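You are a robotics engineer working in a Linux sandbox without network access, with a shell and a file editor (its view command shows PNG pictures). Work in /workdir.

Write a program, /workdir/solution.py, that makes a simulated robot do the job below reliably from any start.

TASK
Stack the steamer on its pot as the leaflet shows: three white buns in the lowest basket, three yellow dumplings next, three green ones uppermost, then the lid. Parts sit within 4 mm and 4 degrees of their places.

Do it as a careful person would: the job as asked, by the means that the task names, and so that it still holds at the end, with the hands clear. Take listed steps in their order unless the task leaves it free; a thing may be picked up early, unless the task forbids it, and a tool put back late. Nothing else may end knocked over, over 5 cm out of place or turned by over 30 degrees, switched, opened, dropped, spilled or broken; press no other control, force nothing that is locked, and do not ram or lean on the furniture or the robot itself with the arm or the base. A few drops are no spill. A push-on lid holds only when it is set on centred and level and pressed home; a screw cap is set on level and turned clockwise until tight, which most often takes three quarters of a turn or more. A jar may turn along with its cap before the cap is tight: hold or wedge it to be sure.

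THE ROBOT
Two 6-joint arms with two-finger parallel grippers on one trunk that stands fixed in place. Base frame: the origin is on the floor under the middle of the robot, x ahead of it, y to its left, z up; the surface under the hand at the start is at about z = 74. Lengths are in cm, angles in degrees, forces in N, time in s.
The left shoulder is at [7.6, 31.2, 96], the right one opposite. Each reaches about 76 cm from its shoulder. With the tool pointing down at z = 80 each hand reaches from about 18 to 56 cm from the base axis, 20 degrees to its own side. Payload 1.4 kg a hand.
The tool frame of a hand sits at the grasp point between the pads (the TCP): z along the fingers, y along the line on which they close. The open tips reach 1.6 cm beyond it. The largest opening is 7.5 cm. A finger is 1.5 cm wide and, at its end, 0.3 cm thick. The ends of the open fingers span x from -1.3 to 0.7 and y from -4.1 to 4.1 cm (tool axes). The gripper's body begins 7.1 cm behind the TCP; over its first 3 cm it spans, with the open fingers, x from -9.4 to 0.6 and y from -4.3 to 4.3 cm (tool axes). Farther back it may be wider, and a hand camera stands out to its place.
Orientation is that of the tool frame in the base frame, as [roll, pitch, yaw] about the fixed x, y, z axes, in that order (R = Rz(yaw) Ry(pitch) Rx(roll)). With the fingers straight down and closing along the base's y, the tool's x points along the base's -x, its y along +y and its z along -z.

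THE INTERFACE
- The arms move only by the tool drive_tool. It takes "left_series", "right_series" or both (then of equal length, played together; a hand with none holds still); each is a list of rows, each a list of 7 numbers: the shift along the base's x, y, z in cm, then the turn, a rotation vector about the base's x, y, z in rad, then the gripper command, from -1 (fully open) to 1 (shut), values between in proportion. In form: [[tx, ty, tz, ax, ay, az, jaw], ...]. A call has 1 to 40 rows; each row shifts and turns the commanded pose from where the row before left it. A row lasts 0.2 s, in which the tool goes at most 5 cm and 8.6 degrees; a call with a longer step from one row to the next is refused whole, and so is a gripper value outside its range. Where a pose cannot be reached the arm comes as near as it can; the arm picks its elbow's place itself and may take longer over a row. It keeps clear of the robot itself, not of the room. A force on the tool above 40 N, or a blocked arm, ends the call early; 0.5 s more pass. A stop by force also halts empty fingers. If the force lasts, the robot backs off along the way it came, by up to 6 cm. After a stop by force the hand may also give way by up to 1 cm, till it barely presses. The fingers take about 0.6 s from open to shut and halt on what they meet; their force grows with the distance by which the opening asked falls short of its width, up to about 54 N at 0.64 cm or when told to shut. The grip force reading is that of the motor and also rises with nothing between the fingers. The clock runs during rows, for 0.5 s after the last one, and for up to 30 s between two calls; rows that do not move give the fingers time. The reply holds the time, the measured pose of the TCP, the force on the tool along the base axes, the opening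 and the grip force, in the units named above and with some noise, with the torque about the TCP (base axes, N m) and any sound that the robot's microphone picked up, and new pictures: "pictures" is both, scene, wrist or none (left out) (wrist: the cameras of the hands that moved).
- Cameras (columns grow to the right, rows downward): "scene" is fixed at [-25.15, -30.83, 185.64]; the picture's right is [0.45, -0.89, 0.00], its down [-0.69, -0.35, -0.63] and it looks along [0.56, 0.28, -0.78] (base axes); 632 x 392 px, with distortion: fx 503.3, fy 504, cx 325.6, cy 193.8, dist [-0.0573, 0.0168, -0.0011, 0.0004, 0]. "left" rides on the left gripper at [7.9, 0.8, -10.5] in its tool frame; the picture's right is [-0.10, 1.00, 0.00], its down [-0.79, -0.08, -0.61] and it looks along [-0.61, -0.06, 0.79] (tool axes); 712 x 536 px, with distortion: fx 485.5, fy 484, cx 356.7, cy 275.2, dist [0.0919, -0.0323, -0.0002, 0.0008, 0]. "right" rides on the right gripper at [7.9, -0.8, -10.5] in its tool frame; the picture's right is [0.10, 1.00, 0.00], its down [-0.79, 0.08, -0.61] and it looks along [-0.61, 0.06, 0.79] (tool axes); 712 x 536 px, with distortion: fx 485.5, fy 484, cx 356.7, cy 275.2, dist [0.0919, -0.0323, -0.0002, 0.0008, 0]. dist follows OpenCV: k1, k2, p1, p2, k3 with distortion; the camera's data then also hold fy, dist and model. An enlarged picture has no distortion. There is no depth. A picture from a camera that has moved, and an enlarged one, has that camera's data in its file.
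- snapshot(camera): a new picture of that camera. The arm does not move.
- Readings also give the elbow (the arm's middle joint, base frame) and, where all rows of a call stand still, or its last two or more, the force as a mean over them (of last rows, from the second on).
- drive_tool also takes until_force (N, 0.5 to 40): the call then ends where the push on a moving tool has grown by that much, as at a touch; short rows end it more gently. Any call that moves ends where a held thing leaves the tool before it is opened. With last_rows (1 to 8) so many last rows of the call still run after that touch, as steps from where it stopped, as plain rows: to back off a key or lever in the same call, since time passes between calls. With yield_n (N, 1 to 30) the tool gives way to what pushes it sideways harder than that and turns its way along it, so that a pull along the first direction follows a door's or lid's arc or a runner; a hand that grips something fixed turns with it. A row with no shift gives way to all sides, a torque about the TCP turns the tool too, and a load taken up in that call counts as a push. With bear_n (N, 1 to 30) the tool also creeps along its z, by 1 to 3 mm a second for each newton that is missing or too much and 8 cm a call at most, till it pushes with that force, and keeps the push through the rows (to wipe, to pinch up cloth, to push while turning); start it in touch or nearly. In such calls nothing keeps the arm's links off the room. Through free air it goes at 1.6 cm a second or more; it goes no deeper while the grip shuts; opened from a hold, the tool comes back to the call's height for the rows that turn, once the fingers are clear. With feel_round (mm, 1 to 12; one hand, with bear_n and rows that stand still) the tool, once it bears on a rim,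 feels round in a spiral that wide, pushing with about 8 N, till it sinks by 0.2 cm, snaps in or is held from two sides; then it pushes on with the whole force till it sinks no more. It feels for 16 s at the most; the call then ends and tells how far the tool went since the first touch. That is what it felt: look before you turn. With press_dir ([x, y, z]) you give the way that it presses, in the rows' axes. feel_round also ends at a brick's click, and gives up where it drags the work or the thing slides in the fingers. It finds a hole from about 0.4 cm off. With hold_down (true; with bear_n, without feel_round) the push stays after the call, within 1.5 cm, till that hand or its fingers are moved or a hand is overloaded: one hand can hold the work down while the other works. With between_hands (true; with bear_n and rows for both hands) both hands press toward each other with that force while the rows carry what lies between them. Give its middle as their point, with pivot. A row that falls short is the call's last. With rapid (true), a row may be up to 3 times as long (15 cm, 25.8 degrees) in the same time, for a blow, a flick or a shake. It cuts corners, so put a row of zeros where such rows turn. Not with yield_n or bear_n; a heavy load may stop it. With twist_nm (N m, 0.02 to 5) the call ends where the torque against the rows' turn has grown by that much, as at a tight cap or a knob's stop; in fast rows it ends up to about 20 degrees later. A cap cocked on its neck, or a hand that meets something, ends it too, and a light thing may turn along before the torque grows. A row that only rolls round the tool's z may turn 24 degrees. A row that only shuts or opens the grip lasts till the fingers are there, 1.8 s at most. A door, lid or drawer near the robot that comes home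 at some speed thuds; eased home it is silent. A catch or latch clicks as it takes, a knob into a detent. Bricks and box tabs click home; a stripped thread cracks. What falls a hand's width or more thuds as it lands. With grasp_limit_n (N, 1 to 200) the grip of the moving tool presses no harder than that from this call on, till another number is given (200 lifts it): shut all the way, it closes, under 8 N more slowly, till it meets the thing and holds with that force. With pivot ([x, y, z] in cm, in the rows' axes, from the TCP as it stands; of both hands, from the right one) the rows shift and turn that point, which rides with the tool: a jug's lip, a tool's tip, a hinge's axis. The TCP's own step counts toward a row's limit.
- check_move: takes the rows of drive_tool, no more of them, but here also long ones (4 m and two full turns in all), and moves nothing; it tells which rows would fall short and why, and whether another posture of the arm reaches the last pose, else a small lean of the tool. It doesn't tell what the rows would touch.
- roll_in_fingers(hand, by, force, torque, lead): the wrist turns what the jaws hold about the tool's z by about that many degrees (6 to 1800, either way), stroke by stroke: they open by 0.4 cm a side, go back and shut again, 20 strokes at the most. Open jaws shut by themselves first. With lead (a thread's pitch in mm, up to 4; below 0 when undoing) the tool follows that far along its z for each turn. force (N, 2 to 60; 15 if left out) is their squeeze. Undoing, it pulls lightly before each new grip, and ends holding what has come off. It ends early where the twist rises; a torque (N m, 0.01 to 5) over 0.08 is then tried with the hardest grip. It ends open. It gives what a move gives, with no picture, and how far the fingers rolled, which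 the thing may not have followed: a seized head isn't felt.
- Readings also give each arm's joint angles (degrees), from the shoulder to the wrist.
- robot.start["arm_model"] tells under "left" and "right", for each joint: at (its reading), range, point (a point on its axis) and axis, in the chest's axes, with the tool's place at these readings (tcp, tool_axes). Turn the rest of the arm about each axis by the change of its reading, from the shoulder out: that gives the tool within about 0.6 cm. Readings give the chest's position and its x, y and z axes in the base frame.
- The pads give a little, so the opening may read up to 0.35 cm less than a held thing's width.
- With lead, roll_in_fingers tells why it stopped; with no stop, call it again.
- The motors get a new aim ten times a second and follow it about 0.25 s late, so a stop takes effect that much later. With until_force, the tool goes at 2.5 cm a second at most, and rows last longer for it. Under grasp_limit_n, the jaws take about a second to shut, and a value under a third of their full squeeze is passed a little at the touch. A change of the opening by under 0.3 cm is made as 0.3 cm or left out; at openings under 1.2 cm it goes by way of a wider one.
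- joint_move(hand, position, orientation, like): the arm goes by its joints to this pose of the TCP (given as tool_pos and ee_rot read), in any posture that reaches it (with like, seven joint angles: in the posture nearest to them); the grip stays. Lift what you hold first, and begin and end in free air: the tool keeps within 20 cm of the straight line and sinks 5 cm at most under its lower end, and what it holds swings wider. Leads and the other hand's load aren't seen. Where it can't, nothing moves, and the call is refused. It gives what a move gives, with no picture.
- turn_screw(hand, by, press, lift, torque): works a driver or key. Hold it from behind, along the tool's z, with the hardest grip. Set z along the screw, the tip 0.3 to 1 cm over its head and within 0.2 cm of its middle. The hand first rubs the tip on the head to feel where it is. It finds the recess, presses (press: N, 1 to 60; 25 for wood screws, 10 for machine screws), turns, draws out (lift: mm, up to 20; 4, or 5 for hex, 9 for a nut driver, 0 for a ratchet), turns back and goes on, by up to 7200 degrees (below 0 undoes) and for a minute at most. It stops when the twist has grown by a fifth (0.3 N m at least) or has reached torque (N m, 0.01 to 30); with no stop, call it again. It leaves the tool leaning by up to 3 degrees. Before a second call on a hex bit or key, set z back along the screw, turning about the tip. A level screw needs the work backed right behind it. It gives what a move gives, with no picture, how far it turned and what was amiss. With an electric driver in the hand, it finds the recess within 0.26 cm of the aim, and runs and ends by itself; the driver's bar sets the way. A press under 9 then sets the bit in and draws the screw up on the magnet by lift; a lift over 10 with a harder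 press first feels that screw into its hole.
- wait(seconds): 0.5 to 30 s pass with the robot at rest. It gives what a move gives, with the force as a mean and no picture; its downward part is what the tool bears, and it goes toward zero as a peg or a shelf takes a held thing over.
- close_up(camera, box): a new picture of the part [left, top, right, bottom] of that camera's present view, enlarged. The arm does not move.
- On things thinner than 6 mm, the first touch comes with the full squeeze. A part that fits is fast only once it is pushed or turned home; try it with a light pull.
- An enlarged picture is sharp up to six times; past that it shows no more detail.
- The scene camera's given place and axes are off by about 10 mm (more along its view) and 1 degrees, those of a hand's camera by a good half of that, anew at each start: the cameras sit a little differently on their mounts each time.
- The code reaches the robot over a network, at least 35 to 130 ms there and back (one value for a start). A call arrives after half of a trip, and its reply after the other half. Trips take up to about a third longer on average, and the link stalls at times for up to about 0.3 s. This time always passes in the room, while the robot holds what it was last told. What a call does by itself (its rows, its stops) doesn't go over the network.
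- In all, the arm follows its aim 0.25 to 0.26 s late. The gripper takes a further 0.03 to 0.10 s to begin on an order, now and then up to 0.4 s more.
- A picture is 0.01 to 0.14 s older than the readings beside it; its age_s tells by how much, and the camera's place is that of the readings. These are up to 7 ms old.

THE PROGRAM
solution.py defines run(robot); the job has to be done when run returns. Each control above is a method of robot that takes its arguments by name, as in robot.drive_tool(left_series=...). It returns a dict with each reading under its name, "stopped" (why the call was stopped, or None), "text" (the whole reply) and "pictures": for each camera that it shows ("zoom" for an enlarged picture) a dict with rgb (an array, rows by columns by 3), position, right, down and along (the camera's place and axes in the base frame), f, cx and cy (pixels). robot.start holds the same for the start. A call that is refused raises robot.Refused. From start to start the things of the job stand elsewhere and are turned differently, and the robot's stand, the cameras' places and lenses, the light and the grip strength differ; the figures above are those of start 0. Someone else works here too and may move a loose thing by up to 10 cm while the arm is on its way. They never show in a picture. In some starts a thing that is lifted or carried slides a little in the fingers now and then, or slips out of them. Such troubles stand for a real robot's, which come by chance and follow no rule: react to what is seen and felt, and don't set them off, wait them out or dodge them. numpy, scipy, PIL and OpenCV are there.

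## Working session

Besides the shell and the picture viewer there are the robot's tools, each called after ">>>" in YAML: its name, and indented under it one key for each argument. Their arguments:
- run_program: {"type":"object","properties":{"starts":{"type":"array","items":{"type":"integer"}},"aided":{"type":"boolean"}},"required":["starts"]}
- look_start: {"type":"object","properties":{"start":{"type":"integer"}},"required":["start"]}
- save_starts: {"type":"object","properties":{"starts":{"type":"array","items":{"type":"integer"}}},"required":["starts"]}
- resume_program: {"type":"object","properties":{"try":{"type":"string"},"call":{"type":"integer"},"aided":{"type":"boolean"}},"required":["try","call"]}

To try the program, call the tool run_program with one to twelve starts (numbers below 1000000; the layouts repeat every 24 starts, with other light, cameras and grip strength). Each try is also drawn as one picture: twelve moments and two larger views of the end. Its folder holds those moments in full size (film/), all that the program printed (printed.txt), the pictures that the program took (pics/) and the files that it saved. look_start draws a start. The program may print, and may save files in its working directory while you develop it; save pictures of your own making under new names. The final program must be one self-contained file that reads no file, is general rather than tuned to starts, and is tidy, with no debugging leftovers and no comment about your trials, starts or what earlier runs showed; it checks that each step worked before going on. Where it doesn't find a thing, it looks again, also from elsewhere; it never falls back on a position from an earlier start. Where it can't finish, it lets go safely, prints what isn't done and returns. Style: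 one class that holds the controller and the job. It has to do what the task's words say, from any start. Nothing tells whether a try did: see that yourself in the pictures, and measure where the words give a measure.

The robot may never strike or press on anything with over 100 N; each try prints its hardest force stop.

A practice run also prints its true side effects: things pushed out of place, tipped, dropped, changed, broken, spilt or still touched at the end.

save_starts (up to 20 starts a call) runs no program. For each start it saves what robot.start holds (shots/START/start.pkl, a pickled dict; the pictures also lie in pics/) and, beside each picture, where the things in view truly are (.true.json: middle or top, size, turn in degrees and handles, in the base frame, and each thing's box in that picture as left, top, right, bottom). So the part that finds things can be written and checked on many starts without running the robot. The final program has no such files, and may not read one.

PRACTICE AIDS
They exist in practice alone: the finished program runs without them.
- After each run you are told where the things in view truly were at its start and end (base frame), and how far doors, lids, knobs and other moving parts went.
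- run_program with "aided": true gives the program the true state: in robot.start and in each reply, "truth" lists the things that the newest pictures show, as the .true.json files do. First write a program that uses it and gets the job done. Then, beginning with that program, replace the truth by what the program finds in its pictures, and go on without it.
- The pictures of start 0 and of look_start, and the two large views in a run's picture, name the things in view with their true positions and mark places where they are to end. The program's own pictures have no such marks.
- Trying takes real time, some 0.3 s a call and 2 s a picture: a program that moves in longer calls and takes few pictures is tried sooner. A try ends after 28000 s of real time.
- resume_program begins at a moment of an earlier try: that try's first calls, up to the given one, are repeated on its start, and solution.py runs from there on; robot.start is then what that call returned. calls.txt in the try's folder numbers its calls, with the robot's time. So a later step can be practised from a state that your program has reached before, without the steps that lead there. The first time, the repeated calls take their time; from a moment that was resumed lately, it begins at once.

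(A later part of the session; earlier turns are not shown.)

```bash
cd /workdir; cat src/c_find.py src/d_plan.py
```

```text
    # ------------------------------------------------------------ finding things
    def find_board(self):
        """The dumplings stand in two rows along the middle of their board."""
        places = np.array([self.place(thing)[:2] for thing in self.things if thing.kind in LAYERS], np.float32)
        centre, (first, second), angle = cv2.minAreaRect(places)
        self.board = frame((*centre, BOARD_TOP), (angle + 90 * (first < second)) * UP)

    def beyond_board(self, points):
        return (abs(apply(inv(self.board), points)[..., :2]) - BOARD_SIZE / 2).max(-1)

    def free_places(self, kind, centre=None, reach=np.inf):
        """Places where a part could stand: on the table, the board or the slats of an open basket."""
        x, y = grid(*(np.arange(*span, 0.35) for span in WORK_AREA))
        places = np.c_[x, y, np.full(len(x), TABLE)]
        if centre is not None:
            places = places[norm(places[:, :2] - centre[:2], axis=1) < reach]
        if kind in LAYERS:
            places[:, 2] = BOARD_TOP if self.board is None else np.where(self.beyond_board(places) < 0, BOARD_TOP, TABLE)
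        radius = SHAPES[kind].radius
        free = np.ones(len(places), bool)
        for thing in sorted(self.things, key=lambda t: self.place(t)[2]):
            apart = norm(places[:, :2] - self.place(thing)[:2], axis=1)
            free &= apart > 0.85 * (radius + SHAPES[thing.kind].radius)
            if kind in LAYERS and thing.kind == "basket":
                within = apart < WALL - 0.85 * radius
                places[within, 2] = self.place(thing)[2] + FLOOR
                free |= within
        return places[free]

    def search(self, kind, views, places):
        """How well a part at each of these places fits the views, by its colour and its outline."""
        shape = SHAPES[kind]
        spots = np.vstack([radius * level(np.arange(0, 360, 60.0)) + height * UP for radius, height in shape.spots])
        tinted, tint_count, edges, edge_count = np.zeros((4, len(places)))
        in_range = []
        for view in views:
            points = apply(inv(view.pose), places[:, None] + spots)
            pixels = project(view, points)
            clear = (lookup(view.clear, pixels) > 0) & (points[..., 2] > 8) & (points[..., 2] < 55)
            tinted += (clear & lookup(view.tints[shape.tint], pixels)).sum(1)
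            tint_count += clear.sum(1)
            in_range.append(clear.sum(1) >= 3)
        colour = tinted / np.maximum(tint_count, 6)
        cells = np.round(places / (6, 6, 0.5)) @ (1e6, 1e3, 1)
        for cell in np.unique(cells[colour > 0.4]):
            members = np.flatnonzero((cells == cell) & (colour > 0.4))
            for view, near in zip(views, in_range):
                some = members[near[members]]
                if len(some):
                    poses = inv(view.pose) @ frame(places[some])
                    points, tangents = self.visible(view, kind, inv(view.pose) @ frame(places[some].mean(0)))
                    every = 1 if kind in LAYERS else 3
                    total, shown = edge_score(view, view.coarse, poses, points[::every], tangents[::every])
                    edges[some] += total
                    edge_count[some] += shown
        return edges / (edge_count + 8) * np.minimum(0.4 + 0.8 * colour, 1)

    def discover(self, kind, views, count, centre=None, reach=np.inf):
        """Add up to count parts of a kind that the views show, and return them."""
        places = self.free_places(kind, centre, reach)
        scores = self.search(kind, views, places)
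        found = []
        for _ in range(count + 3):
            if len(found) == count or scores.max(initial=0) < 0.5:
                break
            place = places[scores.argmax()]
            before = self.state.copy(), self.covariance.copy()
            thing = self.add(kind, place)
            votes = []
            for view in views:
                self.enter(view)
                votes.append(self.match(view, thing))
            print("discover", kind, place, round(scores.max(), 2), votes.count(True), votes.count(False))  # DEV
            good = votes.count(True) > votes.count(False)
            if good:
                found.append(thing)
            else:
                self.things.remove(thing)
                self.state, self.covariance = before
            scores[norm(places - place, axis=1) < (1.7 * SHAPES[kind].radius if good else 1.2)] = 0
        return found

    def read_slats(self, view, basket):
        """Learn the way in which a basket's slats run: along it, the shade of its floor changes least."""
        x, y = np.meshgrid(*[np.arange(-6.2, 6.21, 0.1)] * 2)
        pose = inv(self.camera(view.hand)) @ self.pose(basket)
        points = np.c_[x.ravel(), y.ravel(), np.full(x.size, FLOOR)]
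        pixels = project(view, apply(pose, points))
        shown = self.unhidden(view, apply(self.pose(basket), points)) & (lookup(view.clear, pixels) > 0)
        shown = cv2.erode((shown.reshape(x.shape) & (np.hypot(x, y) < 6.2)).astype(np.float32), np.ones((7, 7)))
        if shown.sum() < 1200:
            return
        floor = cv2.remap(view.soft.mean(2), pixels.reshape(*x.shape, 2).astype(np.float32), None, cv2.INTER_LINEAR)
        usual = cv2.GaussianBlur(floor * shown, (0, 0), 5) / (cv2.GaussianBlur(shown, (0, 0), 5) + 1e-6)
        shade, points = (floor - usual)[shown > 0], points[shown.ravel() > 0]

        def explained(angle):
            strips = (points @ level(angle + 90) * 10 + 70).astype(int)
            return (np.bincount(strips, shade) ** 2 / (np.bincount(strips) + 3)).sum() / (shade @ shade + 1e-9)

        angles = max(np.arange(0, 180, 2.0), key=explained) + np.arange(-3, 3.1, 0.5)
        shares = np.array([explained(angle) for angle in angles])
        weights = np.maximum(shares - 0.9 * shares.max(), 0) + 1e-9
        doubt = 0.5 + 1000 / shown.sum()
        view.slats = getattr(view, "slats", []) + [(basket, weights @ angles / weights.sum(), shares.max(), shown.sum())]  # DEV
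        if shares.max() > 0.45:
            surprise = wrap(weights @ angles / weights.sum() - basket.slats, 180)
            gain = 1 / (1 + doubt / max(basket.slats_doubt, (surprise / 3) ** 2))
            basket.slats, basket.slats_doubt = basket.slats + gain * surprise, gain * doubt

    def slat_bearing(self, basket):
        return bearing(self.pose(basket)[:3, :3] @ level(basket.slats))

    def read_handles(self, views, pot):
        """The bearing of the pot's handles, taken so that the pot's back is away from the robot."""
        shares = np.linspace(0.1, 0.9, 4)[:, None, None]
        wire = (HANDLE[:-1] + shares * np.diff(HANDLE, axis=0)).reshape(-1, 2)
        wire = np.c_[np.vstack([wire, -wire]), np.full(2 * len(wire), HANDLE_HEIGHT)]
        tangents = np.tile(unit(np.pad(np.diff(HANDLE, axis=0), ((0, 0), (0, 1)))), (8, 1))
        angles = bearing(self.place(pot)) + np.arange(0, 180, 1.0)
        scores = np.zeros(len(angles))
        for view in views:
            self.enter(view)
            if self.match(view, pot):
                for i, angle in enumerate(angles):
                    pose = inv(self.camera(view.hand)) @ frame(self.place(pot), angle * UP)
                    eye = inv(pose)[:3, 3]
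                    keep = ~blocks("pot", wire, eye)
                    for side in (-1, 1):
                        edge = wire + side * HANDLE_WIRE * unit(np.cross(tangents, eye - wire))
                        scores[i] += edge_score(view, view.fine, pose[None], edge[keep], tangents[keep])[0][0]
        near = (scores.argmax() + np.arange(-3, 4)) % len(angles)
        weights = scores[near] - scores[near].min() + 1e-9
        return angles[scores.argmax()] + weights @ np.arange(-3, 4) / weights.sum()

    # ------------------------------------------------------------ planning
    def solve(self, hand, poses):
        """The joint readings at which the tool truly has these poses, and the room to the limits."""
        aim = poses
        for _ in range(4):
            joints, room = inverse(hand, aim)
            aim = poses @ inv(self.tool(hand, joints=joints)) @ forward(hand, joints)
        return joints, room

    def reach(self, hand, pose):
        joints, room = self.solve(hand, pose)
        if room < -0.25:
            raise Setback(f"the {hand} hand does not reach {pose[:3, 3].round(1)}")
        return joints

    def over(self, hand, pose, height):
        """Tool poses a height above others, tipped up as far as the arm's stretch needs."""
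        lacking = 0.8 - self.solve(hand, above(hand, pose, height))[1] if height else 0
        return above(hand, pose, height, np.clip(5 * lacking, 0, 3 * height))

    def arm_balls(self, hand, joints):
        """Balls that cover an arm with its fingers and its load."""
        centres, radii = self.bulk(hand, joints)
        points = [(x, y, z) for x, z in ((0, 0), (-1, -3), (-1, -6), (-4, -5)) for y in (-3, 0, 3)]
        load = self.arms[hand].load
        if load:
            points = np.vstack([points, apply(self.own_pose(load), surface(load.kind)[::2])])
        return np.vstack([centres, apply(self.tool(hand, joints=joints), points)]), np.r_[radii, [1.8] * len(points)]

    def clearance(self, hand, joints, opening, skip=None, load=None, other=()):
        """For each row of joints, the least gap between the arm and the room.

        skip is a thing to leave out, load one that rides in the hand, other rows of the other arm's joints.
        """
        points = np.vstack([finger(side, opening) for side in (-1, 1)])
        if load:
            points = np.vstack([points, apply(self.own_pose(load), surface(load.kind))])
        centres, radii = self.bulk(hand, joints)
        radii = np.r_[np.zeros(len(points)), radii + 0.2]
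        points = np.concatenate([apply(self.tool(hand, joints=joints), points), centres], 1)
        height = points[..., 2]
        gaps = np.minimum(height - TABLE, np.maximum(points[..., 0] - TRUNK_FRONT, height - TRUNK_TOP))
        if self.board is not None:
            gaps = np.minimum(gaps, np.maximum(self.beyond_board(points), height - BOARD_TOP))
        if self.leaflet is not None:
            local = apply(inv(self.leaflet), points)
            before = local[..., 1] + LEAFLET_LEAN * local[..., 2]
            gaps = np.minimum(gaps, np.max([before, height - LEAFLET_TOP, abs(local[..., 0]) - 32], 0))
        for thing in self.things:
            if thing is not skip and not thing.hand:
                near = abs(points - self.place(thing)).max(-1) < SHAPES[thing.kind].radius + 9
                gaps[near] = np.minimum(gaps[near], distance(thing.kind, apply(inv(self.pose(thing)), points[near])))
        balls = [(centres, sizes + ARM_MARGIN) for centres, sizes in (self.arm_balls(OTHER[hand], j) for j in other)]
        if self.base.thing:
            wire = np.c_[np.vstack([HANDLE, -HANDLE]), np.full(2 * len(HANDLE), HANDLE_HEIGHT)]
            balls.append((apply(frame(self.place(self.base.thing), self.handles * UP), wire), np.full(len(wire), 0.8)))
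        for centres, sizes in balls:
            near = np.all((points > centres.min(0) - 12) & (points < centres.max(0) + 12), -1)
            gaps[near] = np.minimum(gaps[near], (cdist(points[near], centres) - sizes).min(1))
        return (gaps - radii).min(1)

    def rate(self, hand, poses, opening, lift, skip=None):
        """How good tool poses are to come down to from lift above: by their gaps and by the arm's room."""
        gap, room = np.full((2, len(poses)), np.inf)
        some = np.flatnonzero(inverse(hand, poses)[1] > -4)
        for share in (0, 0.3, 1):
            for rows in np.array_split(some, len(some) // 400 + 1) if len(some) else ():
                joints, spare = self.solve(hand, self.over(hand, poses[rows], share * lift))
                room[rows] = np.minimum(room[rows], spare)
                if (spare > 0).any():
                    rows, joints = rows[spare > 0], joints[spare > 0]
                    gap[rows] = np.minimum(gap[rows], self.clearance(hand, joints, opening, skip))
            some = some[(room[some] > 0) & (gap[some] > -0.1)]
        merit = np.full(len(poses), -np.inf)
        merit[some] = np.interp(gap[some], (-0.1, 0.5, 2), (-0.6, 0.7, 1.4)) + 0.25 * np.minimum(room[some], 1.2)
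        return merit

    def rate_slot(self, hand, slot, poses, skip=None):
        """Rate tool poses at a slot, each at its best height for letting go: (merits, heights)."""
        drops = np.array(DROPS if slot.kind in LAYERS else [0])
        opening = HOLDS[slot.kind].loose
        merits = np.array([self.rate(hand, frame(drop * UP) @ poses, opening, slot.lift, skip) - 0.9 * drop
                           for drop in drops])
        return merits.max(0), drops[merits.argmax(0)]

    def plan_round(self, hand, thing, slot):
        """The best hold of a dumpling or the lid. It keeps its tilt and roll, but may be turned on the way.

        A roll lifts one finger over the rim of the basket.
        """
        headings, loose = np.arange(0, 360, 6.0), HOLDS[thing.kind].loose
        tilt, roll = grid(np.arange(18, 62, 3.0), np.arange(-24, 25, 8.0) if thing.kind in LAYERS else [0])
        grips = body_grip(thing.kind, headings, tilt[:, None], roll[:, None])
        put = self.rate_slot(hand, slot, (self.slot_pose(slot) @ grips).reshape(-1, 4, 4), thing)[0]
        put = put.reshape(len(tilt), -1) - (0.03 if thing.kind == "shumai" else 0.008) * abs(roll[:, None])
        some = np.argsort(-put.max(1))[:30]
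        grips, put, tilt = grips[some], put[some], tilt[some]
        plans = []
        for opening, bonus in ((loose + 1.8, 0.1), (loose + 0.9, 0), (loose + 0.2, -0.3)):
            pick = self.rate(hand, (self.pose(thing) @ grips).reshape(-1, 4, 4), opening, self.lift_for(thing), thing)
            pick = pick.reshape(put.shape) + bonus
            merit = np.minimum(pick.max(1), put.max(1)) + 0.3 * (pick.max(1) + put.max(1)) - 0.004 * tilt
            i = merit.argmax()
            plans.append(Record(hand=hand, merit=merit[i], opening=opening, grip=grips[i, pick[i].argmax()],
                                tipping=np.eye(4), end=self.slot_pose(slot) @ grips[i, put[i].argmax()]))
        return max(plans, key=lambda plan: plan.merit)

    def plan_basket(self, hand, thing, slot):
        """The best hold of a basket's wall, from which its slats can be turned along the pot's handles.

        A far basket is pinched with the hand leaning toward the robot, which tips it up into the hold.
        """
        heading, tilt, side = grid(np.arange(0, 360, 6.0), np.arange(12, 62, 4.0), (-1, 1))
        grips = wall_grip(heading, tilt, side)
        slats = self.handles + wrap(self.slat_bearing(thing) - self.handles, 180) - bearing(self.pose(thing)[:3, 0])
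        ends = self.slot_pose(slot) @ spin(2, -slats) @ grips
        fits = self.rate_slot(hand, slot, ends, thing)[0].reshape(60, -1)
        rows = np.arange(60)
        choices = np.array([fits[(rows + k) % 60] - 0.1 * abs(wrap(k, 30)) - (k % 30 > 0) - (k > 0) for k in rows])
        put, turns = choices.max(0).ravel(), 6.0 * choices.argmax(0).ravel()
        plans = []
        for lean in (0, 8, 16, 24, 32, 40):
            pivot = frame(grips[:, :3, 3])
            tipping = pivot @ frame(turn=-lean * side[:, None] * level(heading)) @ inv(pivot)
            pick = np.full(len(put), -np.inf)
            some = np.isfinite(put)
            pick[some] = self.rate(hand, self.pose(thing) @ (tipping @ grips)[some], 4.0, self.lift_for(thing))
            merit = np.minimum(pick, put) + 0.3 * (pick + put) - 0.03 * lean - 0.006 * tilt
            i = merit.argmax()
            plans.append(Record(hand=hand, merit=merit[i], opening=4.0, grip=tipping[i] @ grips[i], tipping=tipping[i],
                                end=self.slot_pose(slot) @ spin(2, turns[i] - slats) @ grips[i]))
            if merit[i] > 1.8:
                break
        return max(plans, key=lambda plan: plan.merit)

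    def plan(self, thing, slot):
        """The best plan of both hands; the nearer one is preferred."""
        planner = self.plan_basket if thing.kind == "basket" else self.plan_round
        plans = [planner(hand, thing, slot) for hand in HANDS]
        return max(plans, key=lambda plan: plan.merit - 0.02 * norm(self.place(thing) - shoulder(plan.hand)))

    def plan_setting(self, thing, slot):
        """The best pose, relative to its slot, in which to let go of a held thing. A dumpling may be tipped."""
        turns = np.arange(0, 360, 3.0)
        cost = 0.002 * abs(wrap(self.handles + turns - bearing(self.pose(thing)[:3, 0])))
        if thing.kind == "basket":
            cost = 0.03 * abs(wrap(turns, 180)) + 2 * (abs(wrap(turns, 180)) > 1)
            turns = turns - thing.slats
        tips = [np.eye(4), *frame(0.15 * UP, 6 * level(np.arange(0, 360, 60)))] if thing.kind in LAYERS else [np.eye(4)]
        best = (-np.inf, None)
        for i, tip in enumerate(tips):
            settings = spin(2, turns) @ tip
            poses = self.slot_pose(slot) @ settings @ inv(self.own_pose(thing))
            merits, drops = self.rate_slot(thing.hand, slot, poses)
            merits -= cost + 0.4 * (i > 0)
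            k = merits.argmax()
            best = max(best, (merits[k], frame(drops[k] * UP) @ settings[k]), key=lambda choice: choice[0])
            if best[0] > 0.6:
                break
        print("   setting merit %.2f" % best[0], best[1] is not None and step(np.eye(4), best[1]).round(2), "held", step(np.eye(4), self.own_pose(thing)).round(2))  # DEV
        if best[1] is None:
            raise Setback(f"the {thing.kind} cannot be set down as it is held")
        return best[1]

    def route(self, hand, goal):
        """Joint waypoints to a goal: straight if that is clear, else over the lowest clear arc."""
        start = self.posture[hand].joints

        def gaps(rows):
            return self.clearance(hand, rows, self.posture[hand].opening, load=self.arms[hand].load,
                                  other=[self.posture[OTHER[hand]].joints])

        def raised(joints, height, back):
            pose = forward(hand, joints)
            place = pose[:3, 3] - back * level(joints[0]) + max(height - pose[2, 3], 0) * UP
            poses = frame(place, -np.outer(np.arange(0, 42, 3), level(joints[0] + 90))) @ frame(-pose[:3, 3]) @ pose
            options, room = inverse(hand, poses)
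            return options[np.argmax(room > 0.2)] if (room > 0.2).any() else joints

        ends, at_ends = forward(hand, np.array([start, goal]))[:, :3, 3], gaps(np.array([start, goal]))
        if at_ends[1] < 0:
            raise Setback(f"no room for the {hand} hand at {ends[1].round(1)}")
        arcs = sorted(((rise, *backs) for rise in (-9, 0, 2, 4, 7, 11, 16, 22) for backs in
                       ((0, 0), (0, 7), (7, 0), (7, 7), (14, 14))), key=lambda arc: arc[0] + 0.4 * sum(arc[1:]))
        fair, lead_in = [], LEAD_IN if start[0] > goal[0] else -LEAD_IN
        for rise, first, last in arcs:
            height = ends[:, 2].max() + rise if rise >= 0 else 0
            path = np.array([start, raised(start, height, first), raised(goal, height, last) + lead_in, goal])
            rows = np.vstack([np.linspace(a, b, int(abs(b - a).max() / 1.2) + 2) for a, b in zip(path, path[1:])])
            away = norm(forward(hand, rows)[:, None, :3, 3] - ends, axis=2)
            wanted, found = np.minimum((at_ends - 0.25 + 0.2 * away).min(1), 2.2), gaps(rows)
            spare = (found - wanted).min()
            if spare >= 0 and self.is_allowed(hand, rows):
                print("   route", hand[0], rise, first, last, "ends", at_ends.round(1), "least %.1f" % found.min())  # DEV
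                return path[1:]
            if spare < 0 and (found > np.minimum(wanted, 1.2) - 0.2).all():
                fair.append((spare, path, rows))
        for _, path, rows in sorted(fair, key=lambda choice: -choice[0])[:3]:
            if self.is_allowed(hand, rows):
                print("   route fair", hand[0], round(_, 2), "ends", at_ends.round(1), "least %.1f" % gaps(rows).min())  # DEV
                return path[1:]
        raise Setback(f"no clear way for the {hand} hand")

    def is_allowed(self, hand, joints):
        """Whether the robot itself would let the tool follow these rows of joints."""
        joints = joints[np.linspace(0, len(joints) - 1, 30).astype(int)]
        poses = forward(hand, np.vstack([self.arms[hand].aim, joints[1:]]))
        text = self.robot.check_move(**self.series(hand, step(poses[:-1], poses[1:])))["text"]
        if "short by" in text: print("CHECK", text[:300])  # DEV
        return "short by" not in text

    def viewpoint(self, hand, target, steepness, busy=(), unlike=()):
        """Joints from which a hand's camera has a good view of a place, clear of the other arm's poses."""
        heading, slant, span, roll = grid(bearing(target - shoulder(hand)) + np.arange(-72, 73, 12.0),
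                                          steepness + np.arange(-35, 15, 7.0), (25, 29, 33, 38, 44),
                                          np.arange(-120, 121, 30.0))
        sights = tool_pose(target, heading, 90 - slant) @ frame(-np.outer(span, UP), np.outer(roll, UP))
        lens, poses = sights[:, :3, 3], sights @ spin(1, VIEW_LEAD) @ frame(-self.mount(hand)[:3, 3])
        joints, room = self.solve(hand, poses)
        merit = (-abs(slant - steepness) / 8 - abs(span - 28) / 8 - abs(joints[:, 4:]).sum(1) / 200
                 - abs(joints - self.posture[hand].joints).max(1) / 200)
        for used in unlike:
            merit -= 3 * (norm(lens - used, axis=1) < 12)
        some = np.flatnonzero((room > 0.8) & (poses[:, 2, 3] > TABLE + 12) & (slant > 10))
        some = some[np.argsort(-merit[some])[:600]]
        if len(some):
            other = [self.posture[OTHER[hand]].joints, *busy]
            merit = merit[some] + 3 * np.minimum(self.clearance(hand, joints[some], FULL_OPENING, other=other) - 3, 0)
            for row in busy or other:
                centres, radii = self.arm_balls(OTHER[hand], row)
                for spot in target + 6 * level(np.arange(0, 360, 45.0)):
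                    along = np.maximum(unit(lens[some] - spot) @ (centres - spot).T, 0)
                    hit = (norm(centres - spot, axis=1) ** 2 - along ** 2 < radii ** 2).any(1)
                    merit -= 0.4 * hit / max(len(busy), 1)
            k = some[merit.argmax()]; print("   viewpoint", hand[0], "merit %.1f" % merit.max(), "heading %.0f" % heading[k], "slant", slant[k], "span", span[k], "roll", roll[k])  # DEV
            if merit.max() > -7:
                return joints[some[merit.argmax()]]
        raise Setback(f"the {hand} camera has no view of {target.round(1)}")
```

```bash
cd /workdir; cat src/e_move.py; cat src/z_dev.py; cat mk.sh
```

```text
    # ------------------------------------------------------------ moving
    def take_in(self, reply, hand=None, path=()):
        """Note a reply's readings. The slack in a joint's gear follows the way that it last went."""
        posture = {}
        for name in HANDS:
            joints, slack = self.read_joints(reply, name), self.posture[name].slack
            stops = [self.posture[name].joints, *(path[:-1] if name == hand else ()), joints]
            for change in np.diff(stops, axis=0):
                slack = np.clip(slack - change / BACKLASH, -1, 1)
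            posture[name] = Record(joints=joints, slack=slack, opening=reply[name + "_gripper_width"])
        self.assume(posture)

    def series(self, hand, rows):
        jaw = self.arms[hand].jaw
        return {hand + "_series": [[*row[:3].tolist(), *np.radians(row[3:]).tolist(), jaw] for row in rows]}

    def play(self, hand, rows, path=(), **options):
        """Send rows to a hand. Whatever ends them early is a setback."""
        for first in range(0, len(rows), 40):
            reply = self.robot.drive_tool(**self.series(hand, rows[first:first + 40]), **options)
            self.take_in(reply, hand, path)
            short = reply["stopped"] or "short by" in reply["text"]
            if short: print("SHORT", self.robot.n, reply["stopped"], [l for l in reply["text"].split("\n") if "short by" in l])  # DEV
            if self.has_lost_load(hand):
                thing, self.arms[hand].load = self.arms[hand].load, None
                self.realign(hand, reply)
                self.lose(thing)
                raise Setback(f"the {thing.kind} slipped out of the {hand} hand")
            if short:
                self.realign(hand, reply)
                raise Setback(f"the {hand} hand was stopped")

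    def realign(self, hand, reply):
        """After a call that ended early, give the arm a known aim again, at which it stays where it is."""
        joints = self.posture[hand].joints
        self.arms[hand].aim = joints + self.lag(hand, joints, np.zeros(6))
        pose = forward(hand, self.arms[hand].aim)
        angles = Rotation.from_matrix(pose[:3, :3]).as_euler("xyz", degrees=True)
        with suppress(self.robot.Refused):
            self.take_in(self.robot.joint_move(hand=hand, position=pose[:3, 3].tolist(), orientation=angles.tolist(),
                                               like=list(reply[hand + "_joint angles"])))

    def has_lost_load(self, hand):
        load = self.arms[hand].load
        return bool(load) and self.posture[hand].opening < HOLDS[load.kind].widths[0]

    def lag(self, hand, joints, way):
        """How far each joint's aim must lie beyond it for it to move that way (0: to stay put)."""
        arm = self.arms[hand]
        own, load = weight_torques(hand, joints), np.zeros(6)
        if arm.load:
            centre = apply(self.own_pose(arm.load), [2 * UP])[0]
            load = weight_torques(hand, joints, [(6, centre, HOLDS[arm.load.kind].mass)])
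        friction = FRICTION + DRAG * abs(own + load) + arm.extra_lag[(way > 0).astype(int), np.arange(6)]
        return way * friction - DROOP * own - GIVE * load

    def learn_lag(self, hand, way):
        """Explain where the joints that moved have stopped: by a drift of the commanded pose, else by friction."""
        arm, joints = self.arms[hand], self.posture[hand].joints
        surprise = abs(way) * np.clip(arm.aim - joints - self.lag(hand, joints, way), -3, 3)
        drifts = inv(step(forward(hand, arm.aim), forward(hand, arm.aim + 0.01 * np.eye(6))).T / 0.01) * DRIFT
        felt = drifts * abs(way)[:, None]
        drift = drifts @ felt.T @ np.linalg.solve(felt @ felt.T + 0.3 ** 2 * np.eye(6), surprise)
        arm.aim = arm.aim - drift
        arm.extra_lag[(way > 0).astype(int), np.arange(6)] += 0.25 * np.clip(way * (surprise - drift), -0.6, 0.6)

    def drive(self, hand, path, pace):
        """Follow joint waypoints at pace (cm a row). Each joint's aim leads it by its lag."""
        arm = self.arms[hand]
        start = joints = self.posture[hand].joints
        aims = [arm.aim]
        for goal in path:
            way = np.sign(goal - joints) * (abs(goal - joints) > 0.03)
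            if way.any():
                ahead, needed = aims[-1] - joints, self.lag(hand, goal, way)
                stuck = (abs(goal - joints) < 1) & (way * (ahead - needed) > 0) & (abs(ahead - needed) < 1.5)
                taut = joints + np.where(stuck, ahead, self.lag(hand, joints, 0.85 * way))
                aims += self.subdivide(hand, aims[-1], taut, 4.5, ease=False)
                aims += self.subdivide(hand, taut, goal + np.where(stuck, ahead, needed), pace, ease=True)
                start, joints = joints, goal
        if len(aims) > 1:
            poses = forward(hand, np.array(aims + aims[-1:]))
            arm.aim = aims[-1]
            self.play(hand, step(poses[:-1], poses[1:]), path)
            moved = self.posture[hand].joints - start
            self.learn_lag(hand, np.sign(moved) * (abs(moved) > (0.25 if len(path) == 1 else 1.5)))

    @staticmethod
    def subdivide(hand, start, end, pace, ease):
        """Aims from start to end, one a row."""
        shares = np.linspace(0, 1, 41)
        poses = forward(hand, start + shares[:, None] * (end - start))
        steps = step(poses[:-1], poses[1:])
        rows = np.r_[0, np.cumsum(np.maximum(norm(steps[:, :3], axis=1), norm(steps[:, 3:], axis=1) / 1.8))] / pace
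        times = np.linspace(0, 1, int(rows[-1] * (1.5 if ease else 1)) + 2)[1:]
        if ease:
            times = times ** 2 * (3 - 2 * times)
        return [start + share * (end - start) for share in np.interp(times * rows[-1], rows, shares)]

    def travel(self, hand, joints):
        """Go a long way. If the other arm is in the way and free, it is parked first."""
        try:
            path = self.route(hand, joints)
        except Setback:
            if self.arms[OTHER[hand]].load:
                raise
            self.park(OTHER[hand])
            path = self.route(hand, joints)
        self.drive(hand, path, 2.5 if self.arms[hand].load else 4.0)

    def park(self, hand):
        self.drive(hand, self.route(hand, inverse(hand, tool_pose(*PARKED[hand]))[0]), 4.0)

    def slide(self, hand, *poses):
        """Go a short way, slowly and straight."""
        self.drive(hand, self.solve(hand, np.array(poses))[0], 0.8)

    def sunk(self, hand, goal, point):
        """The joints at which the shoulder alone has lowered a point of the tool to the height of its goal."""
        joints = self.posture[hand].joints
        for _ in range(2):
            heights = apply(self.tool(hand, joints=joints + np.outer((0, 1), SHOULDER_LIFT)), [point])[:, 0, 2]
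            joints = joints + SHOULDER_LIFT * (apply(goal, [point])[0, 2] - heights[0]) / (heights[1] - heights[0])
        return joints

    def settle(self, hand, goal, tolerance, point=(0, 0, 0), tries=6, hovering=False):
        """Trim a point of the tool onto its goal, or, hovering, to where the shoulder will lower it onto it.

        Shoulder and elbow move in jerks, so they are used last.
        """
        for _ in range(tries):
            joints = self.sunk(hand, goal, point) if hovering else self.posture[hand].joints
            poses = self.tool(hand, joints=joints + 0.1 * np.eye(7, 6, -1)) @ frame(point)
            error = step(poses[0], goal @ frame(point)) / tolerance
            if abs(error).max() < 1:
                return True
            for used in ((1, hovering, 0, 1, 1, 1), (1, 1, 0, 1, 1, 1), (1, 1, 1, 1, 1, 1)):
                slopes = step(poses[0], poses[1:]).T / 0.1 / np.array(tolerance)[:, None] * used
                change = np.linalg.solve(slopes.T @ slopes + 0.05 * np.eye(6), slopes.T @ error)
                if abs(error - slopes @ change).max() < 0.7:
                    break
            change[abs(slopes * change).max(0) < 0.3] = 0
            change *= min(1, 5 / (abs(change).max() + 1e-9))
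            if hovering and abs(change[1]) < 0.4:
                change[1] = 0
            change += (change != 0) * BACKLASH * (self.posture[hand].slack + np.sign(change))
            self.drive(hand, [self.posture[hand].joints + change], 0.6)
        return False

    def open(self, hand, opening):
        self.arms[hand].jaw = max(1 - 2 * opening / FULL_OPENING, -1.0)
        self.arms[hand].load = None
        self.play(hand, np.zeros((3, 6)))

    def close(self, hand, kind):
        """Shut the fingers with a limited force, the lightest from close by. Returns the width at which they halt."""
        if HOLDS[kind].force < 3:
            self.open(hand, HOLDS[kind].loose)
        self.arms[hand].jaw = 1.0
        for _ in range(6):
            before = self.posture[hand].opening
            self.play(hand, np.zeros((1, 6)), grasp_limit_n=HOLDS[kind].force)
            if before - self.posture[hand].opening < 0.04:
                break
        return self.posture[hand].opening

    def look(self, hand):
        self.take_in(self.robot.wait(seconds=0.5))
        return self.study(self.develop(hand, self.robot.snapshot(camera=hand)["pictures"][hand]))



# ======================================================================== DEV
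import pickle, time, traceback
np.set_printoptions(precision=2, suppress=True, linewidth=190)
KIND = {'steamer pot': 'pot', 'steamer basket': 'basket', 'steamer lid': 'lid', 'pork bun': 'bun', 'shumai dumpling': 'shumai', 'cabbage dumpling': 'green'}
LOG = open('dev.log', 'w')
def log(*a):
    print(*a, file=LOG, flush=True)
_print = print
def print(*a, **k):
    _print(*a, **{'file': LOG, 'flush': True, **k})
def overlay(v):
    im = v.rgb[..., ::-1].copy()
    cs, _ = cv2.findContours(v.clear, cv2.RETR_LIST, cv2.CHAIN_APPROX_SIMPLE); cv2.drawContours(im, cs, -1, (255, 128, 0), 1)
    for th, sup, odd, n, px, f in getattr(v, 'log', []):
        for u, k in zip(px, f): cv2.circle(im, tuple((u * 16).astype(int).tolist()), 14, (0, 0, 255) if k else (255, 0, 255), -1, cv2.LINE_AA, 4)
        cv2.putText(im, '%s %.2f %.0f' % (th.kind[:2], sup, odd), tuple((px.mean(0) - (35, 0)).astype(int).tolist()), 0, .5, (255, 0, 0) if sup > .55 and odd < 40 else (0, 255, 255), 2)
    return im
EV = []
def pack(S, x):
    if isinstance(x, list): return [pack(S, y) for y in x]
    if isinstance(x, dict): return {k: pack(S, y) for k, y in x.items()}
    if isinstance(x, Record):
        if hasattr(x, 'soft'): return ('view', x.n)
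        if hasattr(x, 'part'): return ('thing', x.id)
        if hasattr(x, 'below'): return ('slot', [i for i, o in enumerate(S.slots) if o is x][0])
        return ('record', dict(x.__dict__))
    return x
def op(name):
    def method(self, *a):
        self.depth += 1; packed = [pack(self, x) for x in a] if self.depth == 1 else None
        try: return getattr(Show, name)(self, *a)
        finally:
            self.depth -= 1
            if not self.depth: EV.append(('op', self.robot.n, name, packed, None if name == 'assume' else {t.id: (t.kind, self.place(t), t.hand) for t in self.things}))
    return method
class Spy:
    def __init__(s, robot):
        s.r = robot; s.start = robot.start; s.Refused = robot.Refused; s.n = 0; s.truth = None; s.clock = 0; s.last = robot.start
    def __getattr__(s, name):
        def call(**k):
            r = getattr(s.r, name)(**k); s.n += 1
            if name == 'snapshot': s.truth = r.get('truth')
            if r.get('truth'): EV.append(('truth', s.n, name, [(KIND.get(t['name'], t['name']), *t['centre'], t.get('yaw', 0), t.get('tilt', 0)) for t in r['truth']]))
            if 'left_grip_force' in r: EV.append(('feel', s.n, r['clock'], {h: (r[h + '_gripper_width'], r[h + '_grip_force'], *r[h + '_wrist_force']) for h in HANDS}))
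            if r.get('stopped') or 'heard' in r.get('text', '').lower() or 'sound' in r.get('text', '').lower(): print('EVENT', s.n, r.get('stopped'), [l for l in r['text'].split('\n') if 'sound' in l.lower() or 'heard' in l.lower()])
            if 'clock' in r: s.clock = r['clock']; s.last = r
            return r
        return call
class Show(Steamer):
    shots = 0; moves = []; depth = 0; ids = 0
    def add(self, *a):
        t = super().add(*a); self.ids += 1; t.id = self.ids; return t
    pot = property(lambda self: self.base.thing)
    def develop(self, hand, picture):
        v = super().develop(hand, picture); v.rgb = np.asarray(picture['rgb']); v.truth = self.robot.truth; v.n = self.robot.n
        EV.append(('view', v.n, hand, {k: x for k, x in picture.items() if k != 'rgb'})); return v
    def true_of(self, v, th):
        c = [t for t in v.truth or [] if KIND.get(t['name']) == th.kind]
        mid = apply(self.pose(th), [(0, 0, SHAPES[th.kind].height / 2)])[0]
        if not c: return None, mid
        t = min(c, key=lambda t: norm(np.array(t['centre']) - mid - getattr(self, 'gauge', 0)))
        return (t if norm(np.array(t['centre']) - mid) < 6 else None), mid
    def study(self, v):
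        v.log = []
        super().study(v)
        if self.pot is not None:
            im = overlay(v); cv2.imwrite('v%03d.jpg' % v.n, im, [cv2.IMWRITE_JPEG_QUALITY, 85])
            s = []
            t, mid = self.true_of(v, self.pot)
            if t: self.gauge = np.array(t['centre']) - mid
            for th, sup, odd, n, px, f in v.log:
                x = '%s%s %.2f/%.0f' % (th.kind[:2], '*' if th.hand else '', sup, odd) + ('' if any(th is o for o in v.seen) else ' MISS')
                t, mid = self.true_of(v, th)
                if t and (th.hand or norm(mid[:2] - self.place(self.pot)[:2]) < 8 or norm(mid - self.tool(v.hand)[:3, 3]) < 10):
                    x += ' e%s tl%.0f/%s' % ((mid + getattr(self, 'gauge', 0) - t['centre']).round(2), np.degrees(np.arccos(min(1, self.pose(th)[2, 2]))), t['tilt'])
                    s.append(x)
                elif 'MISS' in x or not v.truth and th.hand: s.append(x)
            for b, ang, share, cnt in getattr(v, 'slats', []):
                t, mid = self.true_of(v, b)
                rd = bearing(self.pose(b)[:3, :3] @ level(ang))
                s.append('sl%s %.1f sh%.2f n%d est %.1f' % ('*' if b.hand else '', wrap(rd - (t['yaw'] if t else self.handles), 180), share, cnt, wrap(self.slat_bearing(b) - (t['yaw'] if t else self.handles), 180)))
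            v.slats = []
            print('   look', v.n, v.hand[0], 't%.0f' % self.robot.clock, len(v.seen), '|', ' | '.join(s))
        return v
    def drive(self, hand, path, pace):
        q0 = self.posture[hand].joints; a0 = self.arms[hand].aim
        super().drive(hand, path, pace)
        self.moves.append(dict(hand=hand, q0=q0, a0=a0, path=np.array(path), q=self.posture[hand].joints, aim=self.arms[hand].aim, n=self.robot.n, load=self.arms[hand].load and self.arms[hand].load.kind, held=self.arms[hand].load and self.own_pose(self.arms[hand].load)))
    def settle(self, hand, goal, tolerance, point=(0, 0, 0), **k):
        def err(): return step(self.tool(hand, joints=self.sunk(hand, goal, point) if k.get('hovering') else None) @ frame(point), goal @ frame(point))
        n = self.robot.n; e0 = err()
        ok = super().settle(hand, goal, tolerance, point, **k)
        print('   settle' + 'H' * k.get('hovering', 0), self.robot.n, ok, self.robot.n - n, e0, '->', err())
        return ok
    def take_pot(self, views):
        super().take_pot(views); print('handles %.1f' % self.handles)
class Dev(Show):
    def is_right(self, slot):
        return super().is_right(slot) or NO_MENDING
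NO_MENDING = False
for name in ('assume', 'study', 'take_stock', 'take_pot', 'find_board', 'discover', 'take_up', 'hand_over', 'loosen', 'lose', 'seat'): setattr(Dev, name, op(name))
def run(robot):
    S = Dev(Spy(robot)); t0 = time.process_time()
    try:
        EXPERIMENT(S) if 'EXPERIMENT' in globals() else S.run()
    except Exception:
        print(traceback.format_exc()); _print(traceback.format_exc()[-600:])
    pickle.dump(S.moves, open('moves.pkl', 'wb'))
    start = {k: x for k, x in robot.start.items() if k != 'pictures'}; start['pictures'] = {c: {k: x for k, x in p.items() if k != 'rgb'} for c, p in robot.start['pictures'].items()}
    pickle.dump((start, EV), open('events.pkl', 'wb'))
    print('END', S.robot.n, S.robot.clock)
    _print('calls', S.robot.n, 'clock', S.robot.clock, 'cpu %.0f' % (time.process_time() - t0))
#!/bin/bash
# usage: mk.sh [experiment file]
cd /workdir; cat src/[a-y]_*.py src/z_dev.py $1 > solution.py; python -c "import ast;ast.parse(open('solution.py').read())"
```

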